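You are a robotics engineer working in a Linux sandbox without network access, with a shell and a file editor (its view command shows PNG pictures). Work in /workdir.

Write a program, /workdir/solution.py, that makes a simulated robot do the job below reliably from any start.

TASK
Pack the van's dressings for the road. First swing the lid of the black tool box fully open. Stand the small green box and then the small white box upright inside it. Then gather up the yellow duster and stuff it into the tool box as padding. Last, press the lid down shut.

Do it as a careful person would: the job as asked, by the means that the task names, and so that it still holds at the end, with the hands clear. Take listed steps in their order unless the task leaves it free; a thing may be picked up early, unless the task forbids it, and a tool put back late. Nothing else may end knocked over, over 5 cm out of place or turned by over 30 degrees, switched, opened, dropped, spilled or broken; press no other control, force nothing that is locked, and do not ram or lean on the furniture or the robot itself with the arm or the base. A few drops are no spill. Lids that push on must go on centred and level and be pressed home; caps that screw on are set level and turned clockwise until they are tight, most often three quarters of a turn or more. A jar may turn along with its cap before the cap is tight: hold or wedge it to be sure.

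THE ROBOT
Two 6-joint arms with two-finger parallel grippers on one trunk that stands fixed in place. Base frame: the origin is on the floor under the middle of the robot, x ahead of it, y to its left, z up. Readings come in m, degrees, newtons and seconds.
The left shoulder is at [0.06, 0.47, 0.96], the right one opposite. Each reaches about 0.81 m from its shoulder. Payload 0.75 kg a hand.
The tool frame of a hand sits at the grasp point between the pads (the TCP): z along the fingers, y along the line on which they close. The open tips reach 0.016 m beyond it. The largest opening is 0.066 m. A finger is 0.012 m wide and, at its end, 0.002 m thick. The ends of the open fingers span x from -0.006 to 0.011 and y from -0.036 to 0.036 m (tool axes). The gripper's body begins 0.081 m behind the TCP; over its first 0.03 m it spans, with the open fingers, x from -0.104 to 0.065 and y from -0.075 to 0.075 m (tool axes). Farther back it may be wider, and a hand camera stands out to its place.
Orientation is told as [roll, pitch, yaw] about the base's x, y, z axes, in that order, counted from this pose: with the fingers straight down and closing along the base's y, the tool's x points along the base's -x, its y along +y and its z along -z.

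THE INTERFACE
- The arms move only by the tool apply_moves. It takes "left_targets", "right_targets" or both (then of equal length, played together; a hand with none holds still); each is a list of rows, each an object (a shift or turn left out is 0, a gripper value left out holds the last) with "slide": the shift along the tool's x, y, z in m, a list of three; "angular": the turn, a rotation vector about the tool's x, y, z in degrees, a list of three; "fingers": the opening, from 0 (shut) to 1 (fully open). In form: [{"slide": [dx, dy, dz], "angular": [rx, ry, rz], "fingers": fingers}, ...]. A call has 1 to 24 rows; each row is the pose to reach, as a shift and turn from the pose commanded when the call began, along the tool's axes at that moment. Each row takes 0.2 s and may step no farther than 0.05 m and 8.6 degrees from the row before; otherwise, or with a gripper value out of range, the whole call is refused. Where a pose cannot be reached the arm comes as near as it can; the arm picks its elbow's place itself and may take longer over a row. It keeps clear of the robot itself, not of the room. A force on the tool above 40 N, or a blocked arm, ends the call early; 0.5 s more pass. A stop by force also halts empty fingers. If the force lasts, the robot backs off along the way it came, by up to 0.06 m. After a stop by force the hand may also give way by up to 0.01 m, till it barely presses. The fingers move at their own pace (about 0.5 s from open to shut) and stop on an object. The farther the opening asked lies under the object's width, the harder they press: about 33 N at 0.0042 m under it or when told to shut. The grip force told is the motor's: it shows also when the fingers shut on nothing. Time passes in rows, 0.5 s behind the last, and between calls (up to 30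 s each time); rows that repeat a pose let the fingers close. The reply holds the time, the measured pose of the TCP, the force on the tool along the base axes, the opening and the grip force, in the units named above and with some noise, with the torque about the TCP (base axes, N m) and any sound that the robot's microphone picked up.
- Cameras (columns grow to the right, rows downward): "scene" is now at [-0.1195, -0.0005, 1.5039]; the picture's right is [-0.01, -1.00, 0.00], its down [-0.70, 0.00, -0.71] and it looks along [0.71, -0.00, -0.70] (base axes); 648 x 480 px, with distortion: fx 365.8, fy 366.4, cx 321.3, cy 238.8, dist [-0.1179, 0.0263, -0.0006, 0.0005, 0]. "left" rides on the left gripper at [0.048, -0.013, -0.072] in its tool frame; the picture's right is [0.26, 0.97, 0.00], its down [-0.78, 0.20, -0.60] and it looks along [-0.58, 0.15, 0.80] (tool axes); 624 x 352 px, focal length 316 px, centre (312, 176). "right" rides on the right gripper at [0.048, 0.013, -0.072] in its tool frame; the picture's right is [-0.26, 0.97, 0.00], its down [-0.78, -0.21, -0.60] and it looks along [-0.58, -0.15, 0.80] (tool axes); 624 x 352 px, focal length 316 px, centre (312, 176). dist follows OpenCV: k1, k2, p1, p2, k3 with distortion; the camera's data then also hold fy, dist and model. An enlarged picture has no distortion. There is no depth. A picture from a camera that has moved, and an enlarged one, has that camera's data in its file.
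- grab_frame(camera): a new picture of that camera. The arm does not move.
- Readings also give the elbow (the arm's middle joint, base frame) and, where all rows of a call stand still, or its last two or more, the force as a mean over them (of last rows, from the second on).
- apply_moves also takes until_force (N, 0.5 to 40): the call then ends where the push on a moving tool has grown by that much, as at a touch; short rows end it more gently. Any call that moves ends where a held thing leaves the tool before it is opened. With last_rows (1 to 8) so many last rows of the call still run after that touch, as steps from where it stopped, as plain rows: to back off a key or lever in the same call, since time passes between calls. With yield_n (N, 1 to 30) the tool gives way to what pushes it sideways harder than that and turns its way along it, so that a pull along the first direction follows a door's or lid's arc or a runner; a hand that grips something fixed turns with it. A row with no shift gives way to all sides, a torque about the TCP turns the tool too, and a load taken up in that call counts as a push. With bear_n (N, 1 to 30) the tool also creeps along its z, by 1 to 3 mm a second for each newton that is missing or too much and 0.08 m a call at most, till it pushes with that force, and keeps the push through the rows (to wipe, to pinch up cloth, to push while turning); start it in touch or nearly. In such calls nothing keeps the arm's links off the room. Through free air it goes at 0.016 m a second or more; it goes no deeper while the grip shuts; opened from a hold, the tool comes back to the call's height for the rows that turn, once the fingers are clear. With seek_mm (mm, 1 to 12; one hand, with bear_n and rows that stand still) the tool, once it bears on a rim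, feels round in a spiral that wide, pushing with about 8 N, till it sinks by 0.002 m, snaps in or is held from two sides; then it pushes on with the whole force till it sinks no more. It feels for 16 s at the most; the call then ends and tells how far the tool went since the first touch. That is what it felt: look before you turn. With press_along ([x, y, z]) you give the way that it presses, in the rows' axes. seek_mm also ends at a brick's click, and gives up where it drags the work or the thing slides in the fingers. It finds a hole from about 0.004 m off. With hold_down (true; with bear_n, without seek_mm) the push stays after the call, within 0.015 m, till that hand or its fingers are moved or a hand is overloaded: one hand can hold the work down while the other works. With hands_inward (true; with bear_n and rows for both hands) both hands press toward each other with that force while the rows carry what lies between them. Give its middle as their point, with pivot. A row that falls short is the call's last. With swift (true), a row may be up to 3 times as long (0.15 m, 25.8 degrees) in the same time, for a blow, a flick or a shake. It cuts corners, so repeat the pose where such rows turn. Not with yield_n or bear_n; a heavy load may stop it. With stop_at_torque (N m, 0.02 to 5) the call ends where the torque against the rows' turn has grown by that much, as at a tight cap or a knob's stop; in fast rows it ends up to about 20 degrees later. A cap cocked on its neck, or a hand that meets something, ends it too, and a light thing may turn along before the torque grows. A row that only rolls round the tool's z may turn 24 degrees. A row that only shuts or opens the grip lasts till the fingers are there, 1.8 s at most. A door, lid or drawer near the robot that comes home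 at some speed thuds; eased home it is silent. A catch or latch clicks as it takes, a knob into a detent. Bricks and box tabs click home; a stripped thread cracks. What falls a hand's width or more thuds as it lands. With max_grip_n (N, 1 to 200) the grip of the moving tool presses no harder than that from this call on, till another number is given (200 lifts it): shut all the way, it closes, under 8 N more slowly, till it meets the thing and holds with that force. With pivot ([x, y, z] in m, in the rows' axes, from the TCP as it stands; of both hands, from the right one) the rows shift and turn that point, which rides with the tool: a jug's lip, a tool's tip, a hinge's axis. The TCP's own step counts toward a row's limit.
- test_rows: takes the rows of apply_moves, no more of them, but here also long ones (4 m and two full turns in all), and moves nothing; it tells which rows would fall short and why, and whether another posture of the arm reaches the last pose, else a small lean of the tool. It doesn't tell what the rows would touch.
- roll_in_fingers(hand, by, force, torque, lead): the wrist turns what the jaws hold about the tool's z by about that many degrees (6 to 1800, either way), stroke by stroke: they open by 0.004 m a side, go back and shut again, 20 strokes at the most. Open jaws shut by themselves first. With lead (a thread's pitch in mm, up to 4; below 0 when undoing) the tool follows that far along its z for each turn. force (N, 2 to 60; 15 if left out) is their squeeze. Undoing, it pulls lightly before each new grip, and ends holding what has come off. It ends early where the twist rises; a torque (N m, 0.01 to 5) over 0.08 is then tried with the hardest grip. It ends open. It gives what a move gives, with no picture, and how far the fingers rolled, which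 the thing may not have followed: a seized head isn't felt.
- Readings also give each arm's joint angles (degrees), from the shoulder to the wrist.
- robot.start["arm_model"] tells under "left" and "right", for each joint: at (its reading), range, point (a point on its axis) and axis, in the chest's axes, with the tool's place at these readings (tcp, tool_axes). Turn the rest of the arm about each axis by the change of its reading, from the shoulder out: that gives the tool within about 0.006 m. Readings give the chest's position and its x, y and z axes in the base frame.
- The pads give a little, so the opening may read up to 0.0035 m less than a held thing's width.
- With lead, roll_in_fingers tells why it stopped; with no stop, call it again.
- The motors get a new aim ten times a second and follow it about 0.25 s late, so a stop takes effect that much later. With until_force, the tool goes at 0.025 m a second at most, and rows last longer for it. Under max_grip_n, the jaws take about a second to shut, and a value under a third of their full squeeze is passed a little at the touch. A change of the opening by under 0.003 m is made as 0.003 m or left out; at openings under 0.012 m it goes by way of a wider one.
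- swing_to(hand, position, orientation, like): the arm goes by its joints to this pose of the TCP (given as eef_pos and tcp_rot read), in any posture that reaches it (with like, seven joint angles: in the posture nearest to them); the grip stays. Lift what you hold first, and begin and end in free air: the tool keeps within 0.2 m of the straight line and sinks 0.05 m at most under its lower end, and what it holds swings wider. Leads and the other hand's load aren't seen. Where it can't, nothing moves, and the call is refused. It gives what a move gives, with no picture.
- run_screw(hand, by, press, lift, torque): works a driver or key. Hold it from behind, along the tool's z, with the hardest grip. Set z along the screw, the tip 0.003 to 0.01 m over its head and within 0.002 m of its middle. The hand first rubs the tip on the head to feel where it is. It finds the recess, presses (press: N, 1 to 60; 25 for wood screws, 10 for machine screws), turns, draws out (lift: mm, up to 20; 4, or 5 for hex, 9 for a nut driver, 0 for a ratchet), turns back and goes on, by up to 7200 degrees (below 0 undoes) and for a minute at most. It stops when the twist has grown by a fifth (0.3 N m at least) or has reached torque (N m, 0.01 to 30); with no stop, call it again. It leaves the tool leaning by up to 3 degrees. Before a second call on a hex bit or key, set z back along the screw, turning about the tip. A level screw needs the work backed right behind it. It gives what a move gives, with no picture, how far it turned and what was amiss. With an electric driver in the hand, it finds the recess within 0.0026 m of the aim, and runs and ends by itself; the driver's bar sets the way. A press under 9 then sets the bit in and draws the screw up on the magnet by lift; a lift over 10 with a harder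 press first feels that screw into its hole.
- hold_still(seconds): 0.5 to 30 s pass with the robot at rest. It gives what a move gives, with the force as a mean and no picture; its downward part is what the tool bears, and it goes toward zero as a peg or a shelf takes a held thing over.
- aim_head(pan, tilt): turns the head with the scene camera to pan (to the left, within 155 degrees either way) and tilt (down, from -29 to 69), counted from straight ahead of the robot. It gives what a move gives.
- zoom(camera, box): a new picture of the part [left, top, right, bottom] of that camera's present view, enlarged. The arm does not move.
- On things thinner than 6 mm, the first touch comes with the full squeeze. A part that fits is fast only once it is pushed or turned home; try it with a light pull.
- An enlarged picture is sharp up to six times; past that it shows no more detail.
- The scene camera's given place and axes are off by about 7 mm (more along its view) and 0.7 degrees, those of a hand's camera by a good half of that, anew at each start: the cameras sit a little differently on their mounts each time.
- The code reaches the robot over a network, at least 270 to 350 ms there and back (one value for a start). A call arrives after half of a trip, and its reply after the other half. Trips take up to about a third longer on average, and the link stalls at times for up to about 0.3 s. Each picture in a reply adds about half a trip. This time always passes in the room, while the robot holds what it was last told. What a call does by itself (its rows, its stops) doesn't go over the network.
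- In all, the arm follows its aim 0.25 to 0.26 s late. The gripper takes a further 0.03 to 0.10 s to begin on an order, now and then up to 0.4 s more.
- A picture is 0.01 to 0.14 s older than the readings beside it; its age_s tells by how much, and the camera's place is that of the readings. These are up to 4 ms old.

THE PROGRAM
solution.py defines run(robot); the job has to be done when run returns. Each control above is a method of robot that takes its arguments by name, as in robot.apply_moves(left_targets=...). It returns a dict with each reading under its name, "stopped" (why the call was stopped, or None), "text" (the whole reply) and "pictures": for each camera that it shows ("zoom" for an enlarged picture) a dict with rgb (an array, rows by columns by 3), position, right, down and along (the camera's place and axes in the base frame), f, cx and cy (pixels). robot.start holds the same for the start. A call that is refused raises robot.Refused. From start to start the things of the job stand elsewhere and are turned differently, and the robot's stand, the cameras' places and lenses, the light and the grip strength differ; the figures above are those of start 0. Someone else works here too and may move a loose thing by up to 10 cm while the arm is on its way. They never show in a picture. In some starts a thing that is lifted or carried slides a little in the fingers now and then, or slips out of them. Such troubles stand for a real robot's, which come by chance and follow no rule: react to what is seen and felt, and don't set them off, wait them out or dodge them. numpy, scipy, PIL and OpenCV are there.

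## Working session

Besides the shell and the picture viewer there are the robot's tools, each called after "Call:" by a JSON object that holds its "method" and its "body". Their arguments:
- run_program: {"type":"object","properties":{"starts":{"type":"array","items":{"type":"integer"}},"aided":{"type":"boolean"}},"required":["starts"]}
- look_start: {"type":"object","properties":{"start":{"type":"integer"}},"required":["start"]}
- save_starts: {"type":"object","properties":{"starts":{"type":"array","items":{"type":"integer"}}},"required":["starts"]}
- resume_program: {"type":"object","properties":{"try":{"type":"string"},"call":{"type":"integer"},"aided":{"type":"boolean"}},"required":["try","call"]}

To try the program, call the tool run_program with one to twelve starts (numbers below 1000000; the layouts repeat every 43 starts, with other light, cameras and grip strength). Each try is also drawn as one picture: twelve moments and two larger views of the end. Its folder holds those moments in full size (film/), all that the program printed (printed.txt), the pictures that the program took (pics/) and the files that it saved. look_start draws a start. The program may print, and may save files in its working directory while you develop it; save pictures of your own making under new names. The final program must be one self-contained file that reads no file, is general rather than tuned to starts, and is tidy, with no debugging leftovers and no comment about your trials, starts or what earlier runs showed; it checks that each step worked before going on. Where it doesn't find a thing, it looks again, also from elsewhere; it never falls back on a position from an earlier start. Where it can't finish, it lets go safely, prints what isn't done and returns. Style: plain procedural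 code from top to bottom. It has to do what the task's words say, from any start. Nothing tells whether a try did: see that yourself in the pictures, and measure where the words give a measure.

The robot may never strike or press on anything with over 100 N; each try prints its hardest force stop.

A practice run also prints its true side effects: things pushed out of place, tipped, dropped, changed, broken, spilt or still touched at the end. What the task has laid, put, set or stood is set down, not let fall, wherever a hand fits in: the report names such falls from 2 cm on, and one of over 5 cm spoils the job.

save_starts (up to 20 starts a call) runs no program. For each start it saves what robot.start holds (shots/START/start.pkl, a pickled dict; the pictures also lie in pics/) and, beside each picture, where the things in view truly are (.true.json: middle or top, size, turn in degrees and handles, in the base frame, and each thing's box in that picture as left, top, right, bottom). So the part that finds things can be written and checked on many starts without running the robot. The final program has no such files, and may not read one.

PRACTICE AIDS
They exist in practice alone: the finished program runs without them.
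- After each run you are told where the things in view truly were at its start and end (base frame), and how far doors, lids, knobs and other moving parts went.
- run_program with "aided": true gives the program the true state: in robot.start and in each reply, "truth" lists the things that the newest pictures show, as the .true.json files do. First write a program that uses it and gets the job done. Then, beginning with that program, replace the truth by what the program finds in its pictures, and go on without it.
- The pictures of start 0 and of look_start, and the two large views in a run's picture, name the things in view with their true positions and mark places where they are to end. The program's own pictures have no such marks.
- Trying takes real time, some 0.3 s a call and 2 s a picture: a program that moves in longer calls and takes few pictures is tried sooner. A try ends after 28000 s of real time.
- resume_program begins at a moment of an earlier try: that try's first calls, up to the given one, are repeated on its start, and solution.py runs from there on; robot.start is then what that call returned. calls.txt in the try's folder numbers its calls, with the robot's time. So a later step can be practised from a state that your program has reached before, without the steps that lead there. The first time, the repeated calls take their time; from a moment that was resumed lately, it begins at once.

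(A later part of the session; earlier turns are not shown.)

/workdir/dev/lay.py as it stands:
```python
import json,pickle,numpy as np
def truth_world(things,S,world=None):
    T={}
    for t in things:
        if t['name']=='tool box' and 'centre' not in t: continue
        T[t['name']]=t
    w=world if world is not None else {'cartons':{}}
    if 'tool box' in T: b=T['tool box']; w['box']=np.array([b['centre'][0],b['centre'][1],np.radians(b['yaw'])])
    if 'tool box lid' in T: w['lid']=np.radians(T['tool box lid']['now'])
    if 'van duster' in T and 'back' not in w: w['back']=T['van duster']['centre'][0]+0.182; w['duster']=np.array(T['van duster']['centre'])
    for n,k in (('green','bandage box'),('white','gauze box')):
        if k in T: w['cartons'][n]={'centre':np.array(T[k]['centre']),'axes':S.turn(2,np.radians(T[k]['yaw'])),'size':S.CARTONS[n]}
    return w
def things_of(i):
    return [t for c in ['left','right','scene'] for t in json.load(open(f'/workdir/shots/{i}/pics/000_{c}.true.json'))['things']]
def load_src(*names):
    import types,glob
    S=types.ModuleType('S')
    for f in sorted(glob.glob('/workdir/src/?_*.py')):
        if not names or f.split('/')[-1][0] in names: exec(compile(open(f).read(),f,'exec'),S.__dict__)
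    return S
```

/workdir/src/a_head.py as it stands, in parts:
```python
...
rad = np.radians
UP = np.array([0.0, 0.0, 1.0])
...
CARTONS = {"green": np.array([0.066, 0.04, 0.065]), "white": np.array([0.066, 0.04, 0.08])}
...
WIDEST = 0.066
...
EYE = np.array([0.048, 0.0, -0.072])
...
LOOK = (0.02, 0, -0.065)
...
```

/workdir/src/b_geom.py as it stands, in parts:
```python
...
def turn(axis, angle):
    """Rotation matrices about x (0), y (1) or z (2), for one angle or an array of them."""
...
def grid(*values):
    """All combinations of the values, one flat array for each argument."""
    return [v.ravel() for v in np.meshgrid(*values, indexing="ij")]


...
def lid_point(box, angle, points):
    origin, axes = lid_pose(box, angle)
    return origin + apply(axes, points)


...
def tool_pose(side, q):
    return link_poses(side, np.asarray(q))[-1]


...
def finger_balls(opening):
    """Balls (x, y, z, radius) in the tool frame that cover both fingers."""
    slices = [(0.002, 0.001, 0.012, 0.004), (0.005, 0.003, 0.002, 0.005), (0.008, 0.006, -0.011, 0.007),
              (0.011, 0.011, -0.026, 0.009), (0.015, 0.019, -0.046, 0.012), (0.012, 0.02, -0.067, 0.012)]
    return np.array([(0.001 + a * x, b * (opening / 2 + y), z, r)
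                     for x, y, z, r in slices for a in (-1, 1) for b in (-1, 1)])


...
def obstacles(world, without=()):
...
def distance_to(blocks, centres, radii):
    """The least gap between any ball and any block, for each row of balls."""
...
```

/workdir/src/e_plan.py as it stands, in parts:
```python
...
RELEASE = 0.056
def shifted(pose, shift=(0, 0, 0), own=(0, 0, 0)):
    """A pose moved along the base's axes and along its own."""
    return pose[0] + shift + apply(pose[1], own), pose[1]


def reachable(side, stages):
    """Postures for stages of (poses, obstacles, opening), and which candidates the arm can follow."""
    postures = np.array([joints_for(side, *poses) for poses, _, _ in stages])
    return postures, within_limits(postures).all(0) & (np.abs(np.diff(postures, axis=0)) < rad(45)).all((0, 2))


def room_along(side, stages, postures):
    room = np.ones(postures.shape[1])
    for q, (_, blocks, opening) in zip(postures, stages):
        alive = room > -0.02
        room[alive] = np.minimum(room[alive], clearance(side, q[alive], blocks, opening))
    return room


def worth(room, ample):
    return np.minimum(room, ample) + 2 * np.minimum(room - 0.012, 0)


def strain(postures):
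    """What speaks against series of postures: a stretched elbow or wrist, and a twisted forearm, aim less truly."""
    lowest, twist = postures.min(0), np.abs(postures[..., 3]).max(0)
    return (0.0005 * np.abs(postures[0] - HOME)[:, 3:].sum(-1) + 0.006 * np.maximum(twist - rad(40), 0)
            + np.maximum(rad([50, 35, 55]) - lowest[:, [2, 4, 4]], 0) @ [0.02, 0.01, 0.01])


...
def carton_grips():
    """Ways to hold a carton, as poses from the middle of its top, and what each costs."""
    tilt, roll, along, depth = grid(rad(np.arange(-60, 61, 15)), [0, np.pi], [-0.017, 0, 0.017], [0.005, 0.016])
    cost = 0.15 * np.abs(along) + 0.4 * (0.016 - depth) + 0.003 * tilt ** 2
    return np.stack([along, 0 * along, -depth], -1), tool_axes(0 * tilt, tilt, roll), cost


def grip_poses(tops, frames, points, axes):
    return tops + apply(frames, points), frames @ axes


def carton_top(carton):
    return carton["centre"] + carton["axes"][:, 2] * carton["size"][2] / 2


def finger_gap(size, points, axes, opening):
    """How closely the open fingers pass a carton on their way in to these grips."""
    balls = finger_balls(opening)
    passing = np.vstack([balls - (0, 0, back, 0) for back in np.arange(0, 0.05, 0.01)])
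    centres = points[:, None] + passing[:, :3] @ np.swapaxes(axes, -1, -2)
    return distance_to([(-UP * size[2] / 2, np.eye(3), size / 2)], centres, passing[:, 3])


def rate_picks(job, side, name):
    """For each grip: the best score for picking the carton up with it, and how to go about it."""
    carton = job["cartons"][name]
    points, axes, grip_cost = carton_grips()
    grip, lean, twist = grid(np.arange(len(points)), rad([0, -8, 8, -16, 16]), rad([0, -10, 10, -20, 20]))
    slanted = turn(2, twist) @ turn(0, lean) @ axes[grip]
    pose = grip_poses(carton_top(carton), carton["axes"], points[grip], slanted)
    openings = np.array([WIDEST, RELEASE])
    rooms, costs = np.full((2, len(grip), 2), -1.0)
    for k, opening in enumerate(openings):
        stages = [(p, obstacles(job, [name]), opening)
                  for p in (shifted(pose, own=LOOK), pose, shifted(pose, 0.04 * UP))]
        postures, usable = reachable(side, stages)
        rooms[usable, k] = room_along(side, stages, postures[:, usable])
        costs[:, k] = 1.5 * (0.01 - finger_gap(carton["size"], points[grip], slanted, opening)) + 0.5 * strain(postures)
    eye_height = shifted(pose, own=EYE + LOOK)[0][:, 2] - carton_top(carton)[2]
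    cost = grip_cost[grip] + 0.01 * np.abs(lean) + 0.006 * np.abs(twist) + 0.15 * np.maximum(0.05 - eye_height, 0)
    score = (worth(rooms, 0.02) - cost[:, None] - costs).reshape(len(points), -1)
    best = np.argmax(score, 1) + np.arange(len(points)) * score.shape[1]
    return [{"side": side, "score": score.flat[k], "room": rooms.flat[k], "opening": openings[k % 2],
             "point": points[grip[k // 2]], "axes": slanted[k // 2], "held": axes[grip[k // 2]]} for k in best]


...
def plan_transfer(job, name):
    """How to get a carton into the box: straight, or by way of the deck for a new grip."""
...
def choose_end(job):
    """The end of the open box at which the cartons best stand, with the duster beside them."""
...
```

View /tmp/a.jpg

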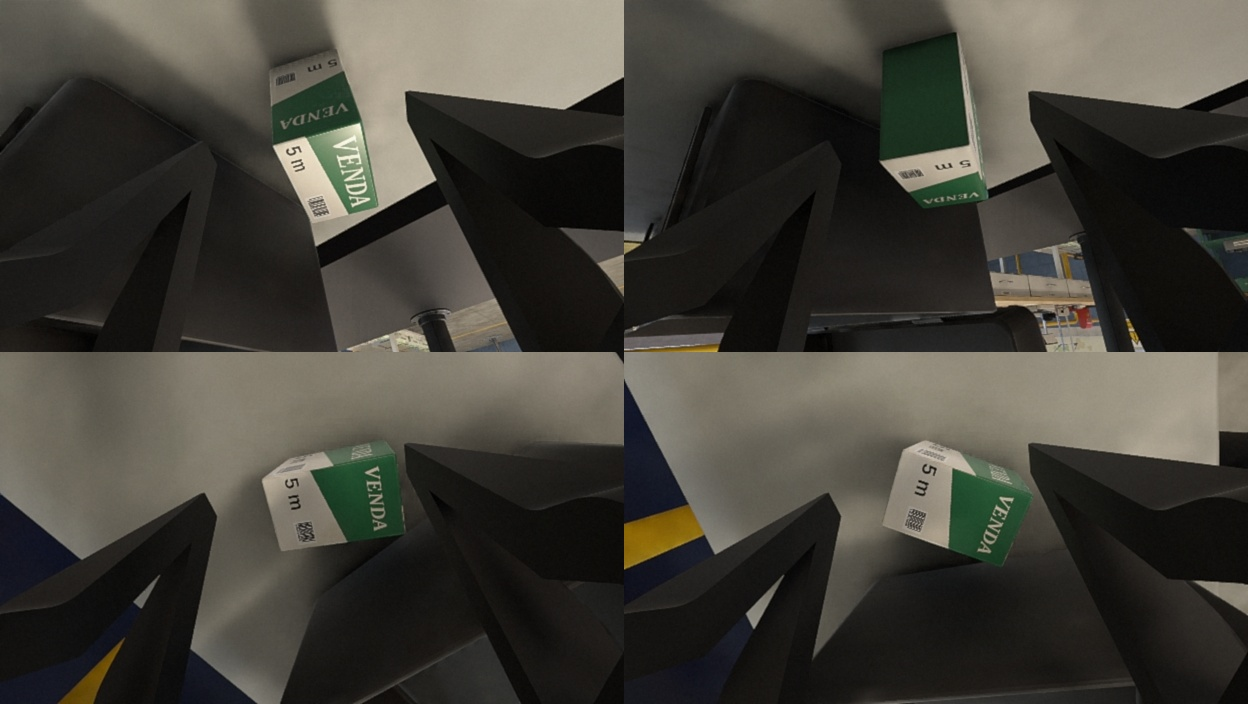

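Call:
{"method": "run_program", "body": {"starts": [177,174,175], "aided": true}}

```text
start 177: the program ran to its end; ended at 406 s after 173 calls; force stops 0; side effects: none; picture: runs/033_start177/film.png
truly, at the start (base frame, m): tool box lid middle [0.344, 0.063, 1.12], turned to 68.0 degrees (shut 0.0, open 105.0); bandage box middle [0.43, -0.209, 0.912], turned 154.0 degrees; gauze box middle [0.455, -0.408, 0.92], turned 110.0 degrees; van duster middle [0.473, 0.4, 0.881], its own corners [[0.284, 0.496, 0.882], [0.296, 0.294, 0.881], [0.654, 0.31, 0.881], [0.643, 0.512, 0.881]], 100% lying open; tool box middle [0.449, 0.059, 0.941], turned 88.0 degrees; torch middle [0.42, 0.6, 0.902], turned -70.0 degrees; loading list board middle [0.641, 0.45, 1.242], turned -90.0 degrees; gate key middle [0.641, -0.355, 1.25], turned -90.0 degrees; daily check board middle [0.641, 0.65, 1.242], turned -90.0 degrees; kiosk key middle [0.641, -0.28, 1.25], turned -90.0 degrees; cleaning list board middle [0.641, 0.25, 1.242], turned -90.0 degrees; ramp key middle [0.641, -0.205, 1.25], turned -90.0 degrees
truly, at the end (base frame, m): tool box lid middle [0.45, 0.059, 1.047], turned to -0.0 degrees (shut 0.0, open 105.0); bandage box middle [0.452, 0.198, 0.916], turned 83.0 degrees; gauze box middle [0.461, -0.002, 0.924], turned 58.0 degrees; van duster middle [0.45, 0.082, 0.905], its own corners [[0.414, 0.112, 0.887], [0.392, 0.03, 0.887], [0.533, 0.078, 0.887], [0.413, 0.026, 0.885]], 22% lying open; tool box middle [0.449, 0.059, 0.941], turned 88.0 degrees; torch middle [0.42, 0.6, 0.902], turned -70.0 degrees; loading list board middle [0.641, 0.45, 1.242], turned -90.0 degrees; gate key middle [0.641, -0.355, 1.25], turned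 -90.0 degrees; kiosk key middle [0.641, -0.28, 1.25], turned -90.0 degrees; daily check board middle [0.641, 0.65, 1.242], turned -90.0 degrees; cleaning list board middle [0.641, 0.25, 1.242], turned -90.0 degrees; ramp key middle [0.641, -0.205, 1.25], turned -90.0 degrees
truly, parts that move: tool box lid turns from 0 (shut) to 105 (open) degrees: 68 at the start, -0 to 105 on the way, -0 at the end

start 174: the program ran to its end; ended at 279 s after 106 calls; force stops 0; side effects: bandage box tipped; bandage box on the floor; bandage box was dropped, not set down; bandage box was let fall 87 cm into its place; picture: runs/033_start174/film.png
truly, at the start (base frame, m): tool box lid middle [0.36, 0.029, 1.12], turned to 68.0 degrees (shut 0.0, open 105.0); bandage box middle [0.345, -0.209, 0.912], turned -14.0 degrees; gauze box middle [0.435, -0.362, 0.92], turned -110.0 degrees; van duster middle [0.473, 0.4, 0.881], its own corners [[0.284, 0.496, 0.882], [0.296, 0.294, 0.881], [0.654, 0.31, 0.881], [0.643, 0.512, 0.881]], 100% lying open; tool box middle [0.465, 0.041, 0.941], turned 96.0 degrees; torch middle [0.42, 0.6, 0.902], turned -70.0 degrees; loading list board middle [0.641, 0.45, 1.242], turned -90.0 degrees; gate key middle [0.641, -0.355, 1.25], turned -90.0 degrees; daily check board middle [0.641, 0.65, 1.242], turned -90.0 degrees; kiosk key middle [0.641, -0.28, 1.25], turned -90.0 degrees; cleaning list board middle [0.641, 0.25, 1.242], turned -90.0 degrees; ramp key middle [0.641, -0.205, 1.25], turned -90.0 degrees
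truly, at the end (base frame, m): tool box lid middle [0.292, 0.022, 1.097], turned to 105.0 degrees (shut 0.0, open 105.0); gauze box middle [0.435, -0.362, 0.92], turned -110.0 degrees; van duster middle [0.473, 0.4, 0.881], its own corners [[0.284, 0.496, 0.882], [0.296, 0.294, 0.881], [0.654, 0.31, 0.881], [0.643, 0.512, 0.881]], 100% lying open; tool box middle [0.466, 0.041, 0.942], turned 96.0 degrees; torch middle [0.42, 0.6, 0.902], turned -70.0 degrees; loading list board middle [0.641, 0.45, 1.242], turned -90.0 degrees; gate key middle [0.641, -0.355, 1.25], turned -90.0 degrees; daily check board middle [0.641, 0.65, 1.242], turned -90.0 degrees; kiosk key middle [0.641, -0.28, 1.25], turned -90.0 degrees; cleaning list board middle [0.641, 0.25, 1.242], turned -90.0 degrees; ramp key middle [0.641, -0.205, 1.25], turned -90.0 degrees
truly, parts that move: tool box lid turns from 0 (shut) to 105 (open) degrees: 68 at the start, 68 to 105 on the way, 105 at the end
Stopped: the green box is not seen, or lies too flat to be gripped. Not done: stand the green box in, stand the white box in, stuff the duster in, press the lid shut, take the hands away.

start 175: the program ran to its end; ended at 415 s after 165 calls; force stops 0; side effects: none; picture: runs/033_start175/film.png
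truly, at the start (base frame, m): tool box lid middle [0.368, -0.038, 1.12], turned to 68.0 degrees (shut 0.0, open 105.0); bandage box middle [0.273, -0.255, 0.912], turned 90.0 degrees; gauze box middle [0.3, -0.401, 0.92], turned 17.0 degrees; van duster middle [0.423, 0.35, 0.881], its own corners [[0.234, 0.446, 0.882], [0.246, 0.244, 0.881], [0.604, 0.26, 0.881], [0.593, 0.462, 0.881]], 100% lying open; tool box middle [0.473, -0.038, 0.941], turned 90.0 degrees; torch middle [0.37, 0.55, 0.902], turned -70.0 degrees; gate key middle [0.591, -0.405, 1.25], turned -90.0 degrees; loading list board middle [0.591, 0.4, 1.242], turned -90.0 degrees; daily check board middle [0.591, 0.6, 1.242], turned -90.0 degrees; kiosk key middle [0.591, -0.33, 1.25], turned -90.0 degrees; ramp key middle [0.591, -0.255, 1.25], turned -90.0 degrees; cleaning list board middle [0.591, 0.2, 1.242], turned -90.0 degrees
truly, at the end (base frame, m): tool box lid middle [0.474, -0.038, 1.047], turned to -0.0 degrees (shut 0.0, open 105.0); gauze box middle [0.485, -0.1, 0.924], turned 77.0 degrees; van duster middle [0.485, 0.004, 0.923], its own corners [[0.479, 0.051, 0.95], [0.471, 0.007, 0.885], [0.467, -0.084, 0.886], [0.513, -0.074, 0.885]], 24% lying open; tool box middle [0.473, -0.038, 0.941], turned 90.0 degrees; torch middle [0.37, 0.55, 0.902], turned -70.0 degrees; gate key middle [0.591, -0.405, 1.25], turned -90.0 degrees; loading list board middle [0.591, 0.4, 1.242], turned -90.0 degrees; daily check board middle [0.591, 0.6, 1.242], turned -90.0 degrees; kiosk key middle [0.591, -0.33, 1.25], turned -90.0 degrees; ramp key middle [0.591, -0.255, 1.25], turned -90.0 degrees; cleaning list board middle [0.591, 0.2, 1.242], turned -90.0 degrees
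truly, parts that move: tool box lid turns from 0 (shut) to 105 (open) degrees: 68 at the start, -0 to 105 on the way, -0 at the end
```

```bash
cd /workdir/dev; python3 showlog.py ../runs/033_start174 14 52 | cut -c1-260
```

```text
14 ap l 28.2 [299 470 1155] e [0 0 -2] F [12 -1 9] g0.0/16
15 zoom scene
   # fitbox [0.462 0.043] 95.8 lid 103.2  0.36
   # lid_overlap -> -0.4
16 zoom scene
   # fitbox [0.462 0.044] 95.9 lid 103.3  0.37
17 zoom scene
   # fit green up [ 0.344 -0.206  0.912] 166 0.92 0.00
   # fit green lying [ 0.363 -0.224  0.9  ] 162 0.63 0.12
   # measure_carton green -> True
18 zoom scene
   # fitbox [0.463 0.044] 96.3 lid 103.6  0.36
19 zoom scene
   # fit white up [ 0.434 -0.36   0.92 ] 69 0.78 0.00
   # fit white lying [ 0.458 -0.378  0.9  ] 60 0.67 0.12
   # measure_carton white -> True
   # choose_end -> 1
   # TAKE green right room 0.014
   # plan_peek green right room 0.034 pick None cpu 0.0
20 ap r 41.9 [300 -470 1158] e [0 0 0] F [5 0 8] g56.0/0
21 ap r 44.7 [360 -236 1006] e [-1 -1 -2] F [-15 -6 -2] g56.0/0
22 grab_frame right
   # fit green up [ 0.343 -0.207  0.917] 165 0.76 0.00
   # fit green lying [ 0.347 -0.192  0.903] 167 0.75 0.12
   # measure_carton green -> True
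   # line_up green -> True
23 ap r 48.0 [387 -235 964] e [-1 -1 -2] F [-16 -5 0] g56.0/0
24 ap r 51.1 [366 -216 942] e [0 1 2] F [9 3 6] g53.8/3 G[321 -206 918]-11/26
25 ap r 53.2 [358 -211 932] e [-1 0 1] F [1 -1 3] g57.0/0 G[316 -207 912]1/0
26 ap r 56.9 [358 -211 932] e [-1 0 1] F [2 0 2] g0.0/17 G[-85 -287 42]67/87 heard: thud
27 ap r 58.5 [358 -211 932] e [-1 0 1] F [2 -1 2] g56.2/0 G[-92 -291 33]-91/90
28 ap r 60.2 [387 -236 963] e [0 -1 -2] F [-17 -5 -2] g56.2/0
   # take_carton green -> False
29 ap r 63.2 [299 -471 1154] e [0 -1 -3] F [13 0 8] g56.2/0
30 zoom scene
   # fitbox [0.463 0.044] 96.4 lid 103.7  0.37
31 zoom scene
   # fit green up [ 0.141 -0.326  0.866] -180 0.21 0.12
   # print green 0.5 0.0
   # fit green up [ 0.169 -0.348  0.866] -136 0.30 0.12
   # print green 0.5 0.0
   # measure_carton green -> False
   # plan_look right room 0.035 pick None cpu 0.0
32 ap r 68.3 [299 -471 1154] e [0 -1 -3] F [0 0 -2] g66.0/0
33 ap r 72.3 [356 -233 1001] e [-2 -1 -3] F [3 0 7] g66.0/0
34 ap r 73.6 [358 -232 1002] e [0 0 -2] F [-13 -6 -4] g66.0/0
35 grab_frame right
   # fit green up [ 0.277 -0.272  0.91 ] 93 0.37 0.12
   # print green 0.713 1.0
   # fit green up [ 0.277 -0.271  0.91 ] 93 0.37 0.12
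   # print green 0.711 1.0
   # measure_carton green -> False
   # plan_look right room 0.045 pick None cpu 0.0
36 ap r 79.2 [301 -269 1034] e [-1 0 -4] F [14 6 6] g66.0/0
37 ap r 80.4 [302 -268 1036] e [0 1 -2] F [1 1 -6] g66.0/0
38 grab_frame right
   # fit green up [ 0.321 -0.207  0.914] 169 0.16 0.05
   # print green 0.5 0.0
   # fit green up [ 0.288 -0.146  0.919] 89 0.30 0.12
   # print green 0.5 0.0
   # measure_carton green -> False
   # plan_look right room 0.038 pick None cpu 0.0
39 ap r 85.5 [394 -236 985] e [0 0 -2] F [-19 -12 -6] g66.0/0
40 grab_frame right
   # fit green up [ 0.198 -0.245  0.917] 169 0.30 0.12
   # print green 0.5 0.0
   # fit green up [ 0.198 -0.245  0.917] 169 0.30 0.12
   # print green 0.5 0.0
   # measure_carton green -> False
41 ap r 92.9 [316 -457 1148] e [16 13 -10] F [12 0 10] g66.0/0
42 ap r 94.3 [299 -471 1154] e [0 -1 -3] F [12 0 10] g66.0/0
43 zoom scene
   # fit green up [ 0.257 -0.439  0.912] 88 0.27 0.12
   # print green 0.5 0.0
   # fit green up [ 0.273 -0.434  0.913] -127 0.27 0.12
   # print green 0.5 0.0
   # measure_carton green -> False
44 zoom scene
   # fit green up [ 0.343 -0.206  0.912] 165 0.15 0.00
   # print green 0.5 0.0
   # fit green up [ 0.343 -0.206  0.913] 165 0.15 0.00
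   # print green 0.5 0.0
   # measure_carton green -> False
45 zoom scene
   # fit green up [ 0.343 -0.206  0.912] 165 0.15 0.00
   # print green 0.5 0.0
   # fit green up [ 0.343 -0.206  0.913] 165 0.15 0.00
   # print green 0.5 0.0
   # measure_carton green -> False
46 zoom scene
   # fit green up [ 0.346 -0.207  0.912] 165 0.13 0.00
   # print green 0.5 0.0
   # fit green up [ 0.346 -0.207  0.913] 165 0.13 0.00
   # print green 0.5 0.0
   # measure_carton green -> False
47 zoom scene
   # fit green up [ 0.343 -0.206  0.912] 165 0.15 0.00
   # print green 0.5 0.0
   # fit green up [ 0.343 -0.206  0.913] 165 0.15 0.00
   # print green 0.5 0.0
   # measure_carton green -> False
   # plan_look left room 0.046 pick None cpu 0.0
48 ap l 104.9 [299 470 1155] e [-1 0 -2] F [0 1 -2] g66.0/0
49 ap l 110.4 [548 326 1005] e [-2 0 -4] F [-2 2 5] g66.0/0
50 ap l 111.6 [550 326 1008] e [0 -1 -1] F [-17 1 -2] g66.0/0
51 grab_frame left
   # fit green up [0.59  0.299 0.92 ] -178 0.34 0.12
   # print green 0.5 0.0
   # fit green up [0.59  0.299 0.919] -177 0.35 0.12
   # print green 0.5 0.0
   # measure_carton green -> False
   # plan_look right room 0.032 pick None cpu 0.0
52 ap l 118.9 [300 470 1155] e [0 0 -3] F [1 0 -10] g66.0/0
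```

```bash
cd /workdir/dev; python3 showlog.py ../runs/033_start177 14 45 | cut -c1-260
```

```text
14 ap l 31.8 [322 467 1147] e [23 -3 -10] F [11 0 9] g0.0/25
15 ap l 33.0 [300 470 1154] e [0 0 -3] F [10 -1 8] g0.0/25
16 zoom scene
   # fitbox [0.447 0.062] 87.6 lid 105.0  0.37
   # lid_overlap -> -0.43
17 zoom scene
   # fitbox [0.447 0.062] 87.6 lid 105.0  0.37
18 zoom scene
   # fit green up [ 0.43  -0.207  0.912] 154 0.96 0.00
   # fit green lying [ 0.454 -0.217  0.9  ] 157 0.68 0.12
   # measure_carton green -> True
19 zoom scene
   # fitbox [0.447 0.062] 87.7 lid 105.1  0.36
20 zoom scene
   # fit white up [ 0.454 -0.407  0.92 ] 109 0.83 0.00
   # fit white lying [ 0.488 -0.433  0.9  ] 48 0.65 0.12
   # measure_carton white -> True
   # choose_end -> 1
   # TAKE green right room 0.019
   # plan_peek green right room 0.026 pick None cpu 0.0
21 ap r 50.8 [418 -201 1006] e [0 0 0] F [-16 -10 -5] g66.1/0
22 grab_frame right
   # fit green up [ 0.427 -0.209  0.904] 156 0.90 0.00
   # fit green lying [ 0.424 -0.218  0.896] 153 0.65 0.12
   # measure_carton green -> True
   # line_up green -> True
23 ap r 53.9 [458 -221 973] e [2 -1 0] F [-18 -9 -3] g66.1/0
24 ap r 56.3 [446 -217 930] e [-1 -1 -7] F [8 3 5] g66.1/0
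25 ap r 57.7 [442 -216 918] e [-2 0 -7] F [7 3 5] g66.1/0
26 ap r 58.9 [443 -217 919] e [-1 -2 -6] F [0 1 -9] g66.1/0
27 ap r 60.1 [446 -216 924] e [1 0 -1] F [0 1 -9] g66.1/0
28 ap r 63.0 [446 -216 927] e [2 -1 1] F [5 3 -1] g39.5/9 G[430 -210 913]153/0
29 ap r 64.5 [446 -216 963] e [2 -1 -1] F [1 1 -8] g39.5/9 G[430 -210 949]153/0
   # take_carton green -> True
   # STAND green room 0.023 [0.07  0.    0.865]
30 ap r 70.3 [263 -95 1328] e .. F [-7 -15 -24] g39.5/10 G[262 -90 1303]-156/55
31 ap r 75.3 [71 16 981] e [1 0 -1] F [0 -2 5] g39.1/10 G[76 -3 967]-94/4
32 ap r 77.3 [70 15 934] e [1 -1 -8] F [1 13 4] g39.1/9 G[77 -5 921]-93/5
33 ap r 78.9 [70 16 909] e [0 -1 -1] F [0 4 6] g39.1/9 G[77 -5 895]-93/4
34 ap r 82.9 [70 15 881] e [0 -1 -30] F [1 2 10] g39.5/9 G[77 -5 867]-93/4
35 sw r 84.0 [70 15 881] e [0 0 0] F [1 -6 0] g39.1/9 G[77 -6 867]-93/3
36 ap r 85.3 [70 15 881] e [0 0 0] F [0 11 3] g56.2/0 G[78 -7 865]-93/0
37 ap r 87.4 [70 16 976] e [0 0 -7] F [0 -9 -8] g56.2/0
38 ap r 93.0 [264 -210 1243] e .. F [12 13 15] g56.2/0
39 ap r 98.2 [300 -470 1155] e [0 0 -3] F [12 0 11] g56.2/0
40 zoom scene
   # fitbox [0.447 0.062] 87.7 lid 105.1  0.37
41 zoom scene
   # fit green up [ 0.077 -0.005  0.866] -93 0.97 0.01
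   # fit green lying [ 0.088 -0.005  0.853] 87 0.84 0.12
   # measure_carton green -> True
   # TAKE green left room 0.028
   # plan_peek green left room 0.029 pick None cpu 0.0
42 ap l 104.0 [300 470 1154] e [0 0 -3] F [11 -1 8] g66.1/0
43 ap l 110.2 [86 -16 1243] e .. F [0 -1 4] g66.1/0
44 ap l 113.4 [77 20 962] e [0 4 -5] F [0 3 2] g66.1/0
45 ap l 114.6 [77 18 963] e [0 2 -4] F [0 19 -5] g66.1/0
```

```bash
cd /workdir/dev; cat > picks.py <<'E'
import pickle,glob,sys,re,numpy as np
from lay import *
S=load_src('a','b'); rows=[]
NM={'green':'bandage box','white':'gauze box'}
for r in sorted(sum([glob.glob('/workdir/runs/'+p+'_*') for p in sys.argv[1:]],[])):
    try: L=pickle.load(open(r+'/log.pkl','rb'))
    except Exception: continue
    T={}; cur=None
    for i,d in enumerate(L):
        for n in d['note']:
            w=n.split()
            if w[0]=='TAKE': cur=dict(name=w[1],side=w[2],room=float(w[4]),scene=d['world']['cartons'][w[1]]['centre'].copy(),run=r[-12:],i=i)
            if cur and w[0]=='fit' and w[2]=='up' and 'aim' not in cur:
                if cur.get('fi')!=i: cur['hand']=np.array([float(x) for x in re.search(r'\[(.*)\]',n).group(1).split()]); cur['fi']=i; cur['score']=float(w[-2])
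            if cur and n.startswith('line_up'):
                if w[-1]=='True': cur['aim']=d['world']['cartons'][cur['name']]['centre'].copy(); cur['caxes']=d['world']['cartons'][cur['name']]['axes']; cur['true']=np.array(T[NM[cur['name']]]['centre'])
                else: cur=None
        prev=dict(T)
        for t in d.get('truth',[]):
            if 'centre' in t: T[t['name']]=t
        if cur and 'aim' in cur and d['args'].get('max_grip_n')==12:
            s=cur['side']; q=np.radians(np.delete(d[s+'_joint angles'],2))*([1]*6 if s=='right' else [-1,1,1,-1,1,-1])
            p,a=S.tool_pose(s,q); pw,aw=S.tool_pose(s,d['want'][s]); y=a[:,1]
            before=np.array(prev[NM[cur['name']]]['centre']); after=np.array(T[NM[cur['name']]]['centre'])
            rel=cur['caxes'].T@aw[:,1]
            cur.update(pushed=np.linalg.norm(before-cur['true']),miss=(after-cur['true'])@y,lag=(p-pw)@y,dh=(cur['hand']-cur['true'])@y,ds=(cur['scene']-cur['true'])@y,da=(cur['aim']-cur['true'])@y,
              op=L[i-1].get(s+'_grip_width',0),tw=np.degrees(np.arcsin(rel[0])),ln=np.degrees(np.arcsin(rel[2])),tilt=np.degrees(np.arccos(-aw[2,2])),q=np.degrees(q),g=d[s+'_grip_width'],f=d[s+'_finger_force'],tiltafter=T[NM[cur['name']]]['tilt'])
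            rows.append(cur); cur=None
pickle.dump(rows,open('/tmp/picks.pkl','wb'))
for c in rows:
    if c['pushed']>0.002 or abs(c['miss'])>0.007 or c['op']<0.06:
        print(c['run'],c['name'][0],c['side'][0],'room%d'%(c['room']*1e3),*['%s%d'%(k,c[k]*1e3) for k in('op','pushed','miss','lag','dh','ds','da','g')],*['%s%d'%(k,c[k]) for k in('tw','ln','tilt','tiltafter','f')],c['q'][3:].round())
print(len(rows))
ok=[c for c in rows if c['pushed']<0.002 and abs(c['miss'])<0.02 and abs(c['ln'])<3]
g=lambda k: np.array([c[k] for c in ok])*1e3
print(len(ok),'miss',g('miss').mean(),g('miss').std(),'lag',g('lag').std())
off=g('miss')-g('lag')-g('da')
for b in (0,.25,.5,.75,1): print('blend scene',b,np.sqrt(((off+b*g('ds')+(1-b)*g('dh'))**2).mean()))
E
python3 picks.py 02[2-8] 033
```

```text
024_start152 g r room14 op66 pushed0 miss12 lag1 dh0 ds2 da1 g40 tw0 ln16 tilt21 tiltafter8 f10 [13. 50. 14.]
024_start153 g r room12 op55 pushed0 miss-2 lag0 dh0 ds-1 da0 g39 tw0 ln0 tilt15 tiltafter0 f9 [ -12.   55. -135.]
024_start157 g r room13 op55 pushed0 miss-4 lag0 dh-5 ds0 da-2 g42 tw0 ln-15 tilt21 tiltafter1 f9 [   9.   46. -155.]
024_start160 g r room12 op55 pushed0 miss-1 lag0 dh6 ds-1 da2 g42 tw9 ln-8 tilt16 tiltafter1 f10 [-2. 85. 22.]
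024_start161 w r room48 op66 pushed0 miss-9 lag-1 dh-7 ds0 da-7 g41 tw0 ln0 tilt29 tiltafter0 f9 [-29.  75. 123.]
025_start134 g r room19 op65 pushed0 miss-8 lag0 dh-1 ds-2 da-1 g40 tw0 ln-7 tilt30 tiltafter1 f11 [-34.  48. -89.]
026_start129 g r room20 op65 pushed0 miss8 lag0 dh-1 ds-1 da-1 g40 tw-19 ln0 tilt44 tiltafter0 f9 [68. 16. 97.]
027_start152 g r room14 op66 pushed0 miss12 lag1 dh-1 ds3 da1 g40 tw0 ln15 tilt21 tiltafter8 f9 [13. 51. 15.]
027_start165 g r room16 op66 pushed64 miss-5 lag-1 dh-5 ds-1 da-3 g0 tw0 ln0 tilt30 tiltafter0 f26 [36. 55. 84.]
027_start165 g r room13 op58 pushed12 miss1 lag1 dh-2 ds-10 da-6 g39 tw-9 ln17 tilt35 tiltafter8 f9 [ 16.  27. 124.]
027_start165 g r room9 op58 pushed11 miss0 lag6 dh-3 ds-6 da-4 g44 tw-9 ln16 tilt33 tiltafter10 f9 [ 17.  27. 123.]
027_start165 g r room12 op56 pushed6 miss-8 lag-8 dh-6 ds-3 da-5 g42 tw0 ln16 tilt33 tiltafter5 f9 [ 25.  32. 109.]
027_start169 w l room23 op65 pushed0 miss-7 lag-1 dh-8 ds-1 da-5 g41 tw9 ln-8 tilt30 tiltafter1 f10 [-13.  35.   8.]
028_start131 g r room14 op56 pushed1 miss7 lag0 dh6 ds1 da3 g40 tw-9 ln15 tilt47 tiltafter8 f9 [40. 89. 29.]
028_start171 g l room20 op65 pushed0 miss-7 lag0 dh-4 ds-1 da-2 g39 tw0 ln0 tilt14 tiltafter0 f10 [ 0. 76.  1.]
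028_start171 w l room27 op65 pushed0 miss-7 lag0 dh-2 ds-1 da-1 g40 tw0 ln-8 tilt16 tiltafter0 f10 [-10.  61.   7.]
033_start174 g r room14 op57 pushed29 miss-478 lag0 dh2 ds2 da2 g0 tw-9 ln16 tilt47 tiltafter87 f17 [40. 89. 30.]
196
158 miss -0.7838153365146878 2.760216231049079 lag 1.3355525847439509
blend scene 0 3.1281550273484324
blend scene 0.25 2.6417115967765525
blend scene 0.5 2.9252125281691237
blend scene 0.75 3.810516815127168
blend scene 1 4.986797604753136/workdir/dev/picks.py:27: RuntimeWarning: invalid value encountered in arccos
  op=L[i-1].get(s+'_grip_width',0),tw=np.degrees(np.arcsin(rel[0])),ln=np.degrees(np.arcsin(rel[2])),tilt=np.degrees(np.arccos(-aw[2,2])),q=np.degrees(q),g=d[s+'_grip_width'],f=d[s+'_finger_force'],tiltafter=T[NM[cur['name']]]['tilt'])
```

```bash
cd /workdir/dev; ls; cat lay.py; python3 showlog.py ../runs/028_start171 | grep -n -B6 -A3 "left the\|leaves\|slip" | cut -c1-220 | head -40
```

```text
a.jpg
aided.py
base0.py
brd.py
cloth.py
data.py
dbg.py
dusterlooks.py
e1.py
e2.py
e3.py
e4.py
e5.py
e6.py
e7.py
edit.py
exp1.py
exp2.py
exp3.py
exp4.py
exp5.py
exp6.py
f1.py
f10.py
f11.py
f12.py
f13.py
f14.py
f2.py
f3.py
f4.py
f5.py
f6.py
f7.py
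f8.py
f9.py
k1.py
k2.py
k3.py
k4.py
k5.py
kin0.py
lay.py
lidonly.py
lint.py
m1.py
m2.py
m3.py
m4.py
m5.py
m6.py
m7.py
m8.py
mk.sh
n1.py
n2.py
n3.py
n4.py
n5.py
n6.py
noduster.py
o1.txt
o2.txt
p1.py
p10.py
p11.py
p12.py
p13.py
p14.py
p15.py
p16.py
p2.py
p3.py
p4.py
p5.py
p6.py
p7.py
p8.py
p9.py
picks.py
pk.py
q1.py
q2.py
q3.py
q4.py
q5.py
q6.py
rep.py
rep2.py
s1.jpg
s2.jpg
s3.jpg
sheet.py
showlog.py
summ.py
t1.py
t2.py
t3.py
t4.py
t5.py
t6.py
t7.py
t8.py
var_box.py
var_boxmore.py
var_cover.py
var_cover2.py
var_mix.py
var_more.py
var_ring.py
var_sharp.py
var_via.py
wrap.py
z1.py
z2.py
import json,pickle,numpy as np
def truth_world(things,S,world=None):
    T={}
    for t in things:
        if t['name']=='tool box' and 'centre' not in t: continue
        T[t['name']]=t
    w=world if world is not None else {'cartons':{}}
    if 'tool box' in T: b=T['tool box']; w['box']=np.array([b['centre'][0],b['centre'][1],np.radians(b['yaw'])])
    if 'tool box lid' in T: w['lid']=np.radians(T['tool box lid']['now'])
    if 'van duster' in T and 'back' not in w: w['back']=T['van duster']['centre'][0]+0.182; w['duster']=np.array(T['van duster']['centre'])
    for n,k in (('green','bandage box'),('white','gauze box')):
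        if k in T: w['cartons'][n]={'centre':np.array(T[k]['centre']),'axes':S.turn(2,np.radians(T[k]['yaw'])),'size':S.CARTONS[n]}
    return w
def things_of(i):
    return [t for c in ['left','right','scene'] for t in json.load(open(f'/workdir/shots/{i}/pics/000_{c}.true.json'))['things']]
def load_src(*names):
    import types,glob
    S=types.ModuleType('S')
    for f in sorted(glob.glob('/workdir/src/?_*.py')):
        if not names or f.split('/')[-1][0] in names: exec(compile(open(f).read(),f,'exec'),S.__dict__)
    return S
124-70 ap r 179.4 [385 -312 952] e [-2 0 0] F [3 1 7] g65.8/0
125-71 ap r 180.8 [382 -307 942] e [-2 -1 1] F [3 0 7] g65.8/0
126-72 ap r 183.8 [382 -305 941] e [-3 1 0] F [-2 0 4] g38.9/10 W[385 -308 920]-62/0
127-73 ap r 185.2 [382 -305 979] e [-2 1 -2] F [-1 2 -10] g38.9/9 W[385 -308 958]-61/0
128-   # take_carton white -> True
129-   # STAND white room 0.02 [0.424 0.007 0.924]
130:74 ap r 188.0 [375 -235 1006] e .. F [3 1 2] g17.4/0 W[369 -261 920]-76/0 stopped in row 5 (right hand): the held thing left the tool; the commanded pose is now the measured one
131-75 sw r 189.0 [375 -235 1006] e [0 0 0] F [7 3 5] g0.5/0
132-   # travel right -> False
133-76 ap r 193.6 [299 -470 1155] e [0 0 -2] F [3 1 -9] g0.5/0
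```

```bash
cd /workdir/dev; cat > gaps.py <<'E'
import sys,numpy as np,time
from lay import *
from multiprocessing import Pool
S=load_src('a','b','c','d','e')
for v in sys.argv[1:]: exec(open(v).read(),S.__dict__)
def one(i):
    w=truth_world(things_of(i),S); w.update(lid=S.LID_OPEN,variety=0,random=np.random.default_rng(0))
    corners = [(s * x, y, S.LID_DEPTH + z) for s in (-1, 1) for x, y, z in ((0.197, S.LID_REACH, 0), (0.07, 0.117, 0.033))]
    ov=S.lid_point(w["box"], S.LID_OPEN, corners)[:, 0].max() - w["back"] - 0.02
    if ov>0.005: w['box'][0]-=min(ov,0.04)
    if len(w['cartons'])<2: return '%d missing'%i,[]
    w['end']=S.choose_end(w); out='%2d'%i; rec=[]
    for n in S.CARTONS:
        for k in range(3):
            p=S.plan_transfer(w,n)
            if 'pick' not in p: out+=' %s NONE'%n[0]; break
            pk=p['pick']; gap=S.finger_gap(S.CARTONS[n],pk['point'][None],pk['axes'][None],pk['opening'])[0]
            y=pk['axes'][:,1]
            out+=' | %s%s op%d gap%.1f room%d/%d tw%d ln%d d%d'%(n[0],p['side'][0],pk['opening']*1e3,gap*1e3,pk['room']*1e3,p['room']*1e3,round(np.degrees(np.arcsin(y[0]))),round(np.degrees(np.arcsin(y[2]))),-pk['point'][2]*1e3)
            rec.append((gap,pk['room'],p['room']))
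            w['cartons'][n]=p['carton']
            if p['carton']['centre'][2]>S.TABLE_Z: break
    return out,rec
if __name__=='__main__':
    R=Pool(2).map(one,range(43))
    for o,r in R:
        if not r or min(x[0] for x in r)<0.0075 or min(min(x[1:]) for x in r)<0.012: print(o)
    a=np.array([x for o,r in R for x in r]); print(len(a),np.percentile(a*1e3,[0,5,10,25,50],axis=0).round(1).T)
E
OMP_NUM_THREADS=1 OPENBLAS_NUM_THREADS=1 python3 gaps.py
```

```text
 1 | gr op66 gap2.4 room17/22 tw19 ln-16 d16 | gl op66 gap10.0 room22/19 tw0 ln0 d16 | wr op66 gap10.0 room49/11 tw0 ln0 d16
 2 | gr op66 gap4.3 room10/32 tw10 ln16 d16 | gl op66 gap10.0 room29/20 tw0 ln0 d16 | wr op66 gap10.0 room60/19 tw0 ln0 d5
 3 | gr op66 gap5.4 room19/20 tw0 ln16 d5 | wr op66 gap10.0 room47/30 tw0 ln0 d16 | wr op66 gap6.5 room23/14 tw-10 ln-8 d5
10 | gr op66 gap10.0 room17/17 tw0 ln0 d16 | wr op66 gap10.0 room47/10 tw0 ln0 d16
11 | gr op66 gap1.8 room15/22 tw-19 ln16 d16 | wr op66 gap10.0 room40/20 tw0 ln0 d16
23 | gr op66 gap5.4 room13/22 tw0 ln-16 d16 | gl op66 gap10.0 room22/20 tw0 ln0 d16 | wr op66 gap10.0 room47/22 tw0 ln0 d16 | wl op66 gap10.0 room22/25 tw0 ln0 d16
24 | gr op56 gap5.0 room12/20 tw0 ln0 d5 | wr op66 gap10.0 room48/21 tw0 ln0 d16
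25 | gr op66 gap10.0 room32/31 tw0 ln0 d16 | gl op66 gap10.0 room11/22 tw0 ln0 d16 | wr op66 gap10.0 room17/18 tw0 ln0 d16 | wl op66 gap10.0 room16/25 tw0 ln0 d16
28 | gr op66 gap2.4 room11/22 tw19 ln16 d16 | gl op66 gap10.0 room22/20 tw0 ln0 d16 | wr op66 gap10.0 room48/21 tw0 ln0 d16
31 | gr op66 gap6.1 room12/25 tw10 ln-8 d16 | gl op66 gap10.0 room16/22 tw0 ln0 d16 | wr op66 gap10.0 room47/22 tw0 ln0 d16 | wl op66 gap10.0 room15/20 tw0 ln0 d16
35 | gr op66 gap7.8 room16/22 tw-10 ln0 d16 | gl op66 gap10.0 room22/18 tw0 ln0 d16 | wr op66 gap10.0 room18/48 tw0 ln0 d16 | wl op66 gap5.6 room31/20 tw-10 ln8 d16
133 [[ 1.8  5.5  8.  10.  10. ]
 [10.6 15.3 17.2 22.9 23. ]
 [10.2 15.5 17.9 20.1 21.4]]
```

```bash
cd /workdir/dev; cat > var_gap.py <<'E'
def finger_gaps(size, points, axes):
    """How closely each of the wide open fingers passes a carton on its way in to these grips."""
    balls = finger_balls(WIDEST)
    passing = np.vstack([balls - (0, 0, back, 0) for back in np.arange(0, 0.05, 0.01)])
    centres = points[:, None] + passing[:, :3] @ np.swapaxes(axes, -1, -2)
    carton = [(-UP * size[2] / 2, np.eye(3), size / 2)]
    return [distance_to(carton, centres[:, finger::2], passing[finger::2, 3]) for finger in (0, 1)]


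def rate_picks(job, side, name):
    """For each grip: the best score for picking the carton up with it, and how to go about it."""
    carton = job["cartons"][name]
    points, axes, grip_cost = carton_grips()
    grip, lean, twist = grid(np.arange(len(points)), rad([0, -8, 8, -16, 16]), rad([0, -10, 10, -20, 20]))
    slanted = turn(2, twist) @ turn(0, lean) @ axes[grip]
    low, high = finger_gaps(carton["size"], points[grip], slanted)
    aims = points[grip] + slanted[..., 1] * (low - high)[:, None] / 2 * CENTRE
    gap = np.minimum(*finger_gaps(carton["size"], aims, slanted))
    pose = grip_poses(carton_top(carton), carton["axes"], aims, slanted)
    openings = np.array([WIDEST, RELEASE])
    rooms, costs = np.full((2, len(grip), 2), -1.0)
    for k, opening in enumerate(openings):
        stages = [(p, obstacles(job, [name]), opening)
                  for p in (shifted(pose, own=LOOK), pose, shifted(pose, 0.04 * UP))]
        postures, usable = reachable(side, stages)
        rooms[usable, k] = room_along(side, stages, postures[:, usable])
        costs[:, k] = 700 * (0.01 - gap + (WIDEST - opening) / 2) ** 2 + 0.5 * strain(postures)
    eye_height = shifted(pose, own=EYE + LOOK)[0][:, 2] - carton_top(carton)[2]
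    cost = grip_cost[grip] + 0.01 * np.abs(lean) + 0.006 * np.abs(twist) + 0.15 * np.maximum(0.05 - eye_height, 0)
    score = (worth(rooms, 0.02) - cost[:, None] - costs).reshape(len(points), -1)
    best = np.argmax(score, 1) + np.arange(len(points)) * score.shape[1]
    return [{"side": side, "score": score.flat[k], "room": rooms.flat[k], "opening": openings[k % 2], "aim": aims[k // 2],
             "point": points[grip[k // 2]], "axes": slanted[k // 2], "held": axes[grip[k // 2]]} for k in best]
CENTRE=0
E
echo "CENTRE=1" > var_c1.py
sed -i "s/pk\['point'\]\[None\],pk\['axes'\]/pk.get('aim',pk['point'])[None],pk['axes']/; s/ ln%d d%d'%/ ln%d d%d s%d t%d'%/; s/,-pk\['point'\]\[2\]\*1e3)/,-pk['point'][2]*1e3,np.linalg.norm(pk.get('aim',pk['point'])-pk['point'])*1e3,np.degrees(np.arccos(-pk['held'][2,2])))/" gaps.py
export OMP_NUM_THREADS=1 OPENBLAS_NUM_THREADS=1; python3 gaps.py var_gap.py; python3 gaps.py var_gap.py var_c1.py
```

```text
 1 | gr op66 gap5.4 room11/33 tw0 ln16 d16 s0 t14 | gr op66 gap10.0 room32/13 tw0 ln0 d5 s0 t45 | wr op66 gap10.0 room33/22 tw0 ln0 d16 s0 t0 | wl op66 gap10.0 room22/21 tw0 ln0 d16 s0 t29
 2 | gr op66 gap4.3 room10/32 tw10 ln16 d16 s0 t45 | gl op66 gap10.0 room29/20 tw0 ln0 d16 s0 t14 | wr op66 gap10.0 room60/19 tw0 ln0 d5 s0 t45
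 3 | gr op66 gap10.0 room11/15 tw0 ln0 d5 s0 t45 | wr op66 gap10.0 room48/22 tw0 ln0 d16 s0 t14 | wl op66 gap10.0 room22/21 tw0 ln0 d16 s0 t14
10 | gr op66 gap10.0 room17/17 tw0 ln0 d16 s0 t29 | wr op66 gap10.0 room47/10 tw0 ln0 d16 s0 t14
11 | gr op66 gap5.4 room10/15 tw0 ln16 d16 s0 t29 | wr op66 gap10.0 room40/21 tw0 ln0 d16 s0 t29
24 | gr op66 gap8.1 room14/21 tw-10 ln-8 d5 s0 t29 | wr op66 gap10.0 room22/11 tw0 ln0 d5 s0 t14
25 | gr op66 gap10.0 room32/31 tw0 ln0 d16 s0 t0 | gl op66 gap10.0 room11/22 tw0 ln0 d16 s0 t0 | wr op66 gap10.0 room17/18 tw0 ln0 d16 s0 t14 | wl op66 gap10.0 room16/25 tw0 ln0 d16 s0 t14
28 | gr op66 gap6.6 room10/21 tw10 ln8 d5 s0 t29 | wr op66 gap10.0 room47/22 tw0 ln0 d16 s0 t0 | wl op66 gap10.0 room22/21 tw0 ln0 d16 s0 t14
31 | gr op66 gap8.2 room11/22 tw0 ln-8 d5 s0 t29 | gl op66 gap9.0 room19/22 tw10 ln0 d16 s0 t0 | wr op66 gap10.0 room47/22 tw0 ln0 d16 s0 t0 | wl op66 gap10.0 room15/20 tw0 ln0 d16 s0 t29
35 | gr op66 gap7.8 room16/22 tw-10 ln0 d16 s0 t29 | gl op66 gap10.0 room22/18 tw0 ln0 d16 s0 t14 | wr op66 gap8.0 room22/48 tw0 ln8 d16 s0 t29 | wl op66 gap5.6 room31/20 tw-10 ln8 d16 s0 t29
134 [[ 4.3  8.   8.2 10.  10. ]
 [10.4 12.5 16.8 22.8 23. ]
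 [10.2 15.3 17.9 20.1 21.4]]
 1 | gr op66 gap7.3 room13/44 tw0 ln16 d5 s1 t14 | gr op66 gap10.0 room32/13 tw0 ln0 d5 s0 t45 | wr op66 gap10.0 room33/22 tw0 ln0 d16 s0 t0 | wl op66 gap10.0 room22/21 tw0 ln0 d16 s0 t29
 2 | gr op66 gap6.6 room11/31 tw10 ln16 d5 s2 t45 | gl op66 gap10.0 room29/20 tw0 ln0 d16 s0 t14 | wr op66 gap10.0 room60/19 tw0 ln0 d5 s0 t45
 3 | gr op66 gap7.3 room20/20 tw0 ln16 d5 s1 t14 | wr op66 gap10.0 room47/30 tw0 ln0 d16 s0 t0 | wr op66 gap7.1 room23/14 tw-10 ln-8 d5 s0 t45
11 | gr op66 gap7.3 room10/20 tw0 ln16 d5 s2 t14 | wr op66 gap10.0 room40/21 tw0 ln0 d16 s0 t29
23 | gr op66 gap7.3 room15/22 tw0 ln-16 d5 s1 t14 | gl op66 gap10.0 room22/20 tw0 ln0 d16 s0 t14 | wr op66 gap10.0 room47/22 tw0 ln0 d16 s0 t0 | wl op66 gap10.0 room22/25 tw0 ln0 d16 s0 t14
24 | gr op66 gap8.5 room14/21 tw-10 ln-8 d5 s0 t29 | wr op66 gap10.0 room22/11 tw0 ln0 d5 s0 t14
25 | gr op66 gap10.0 room32/31 tw0 ln0 d16 s0 t0 | gl op66 gap8.3 room11/22 tw0 ln-8 d16 s0 t0 | wr op66 gap8.3 room29/22 tw0 ln8 d16 s0 t0 | wl op66 gap10.0 room16/25 tw0 ln0 d16 s0 t14
28 | gr op66 gap6.8 room11/20 tw10 ln-16 d5 s1 t14 | wr op66 gap10.0 room47/22 tw0 ln0 d16 s0 t0 | wl op66 gap10.0 room22/28 tw0 ln0 d16 s0 t14
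35 | gr op66 gap7.9 room16/22 tw-10 ln0 d16 s0 t29 | gl op66 gap10.0 room22/18 tw0 ln0 d16 s0 t14 | wr op66 gap8.0 room22/48 tw0 ln8 d16 s0 t29 | wl op66 gap7.5 room31/17 tw-10 ln8 d5 s0 t29
133 [[ 6.6  7.4  8.3 10.  10. ]
 [10.7 14.9 17.3 23.  23.7]
 [11.8 15.5 17.9 20.4 22. ]]
```

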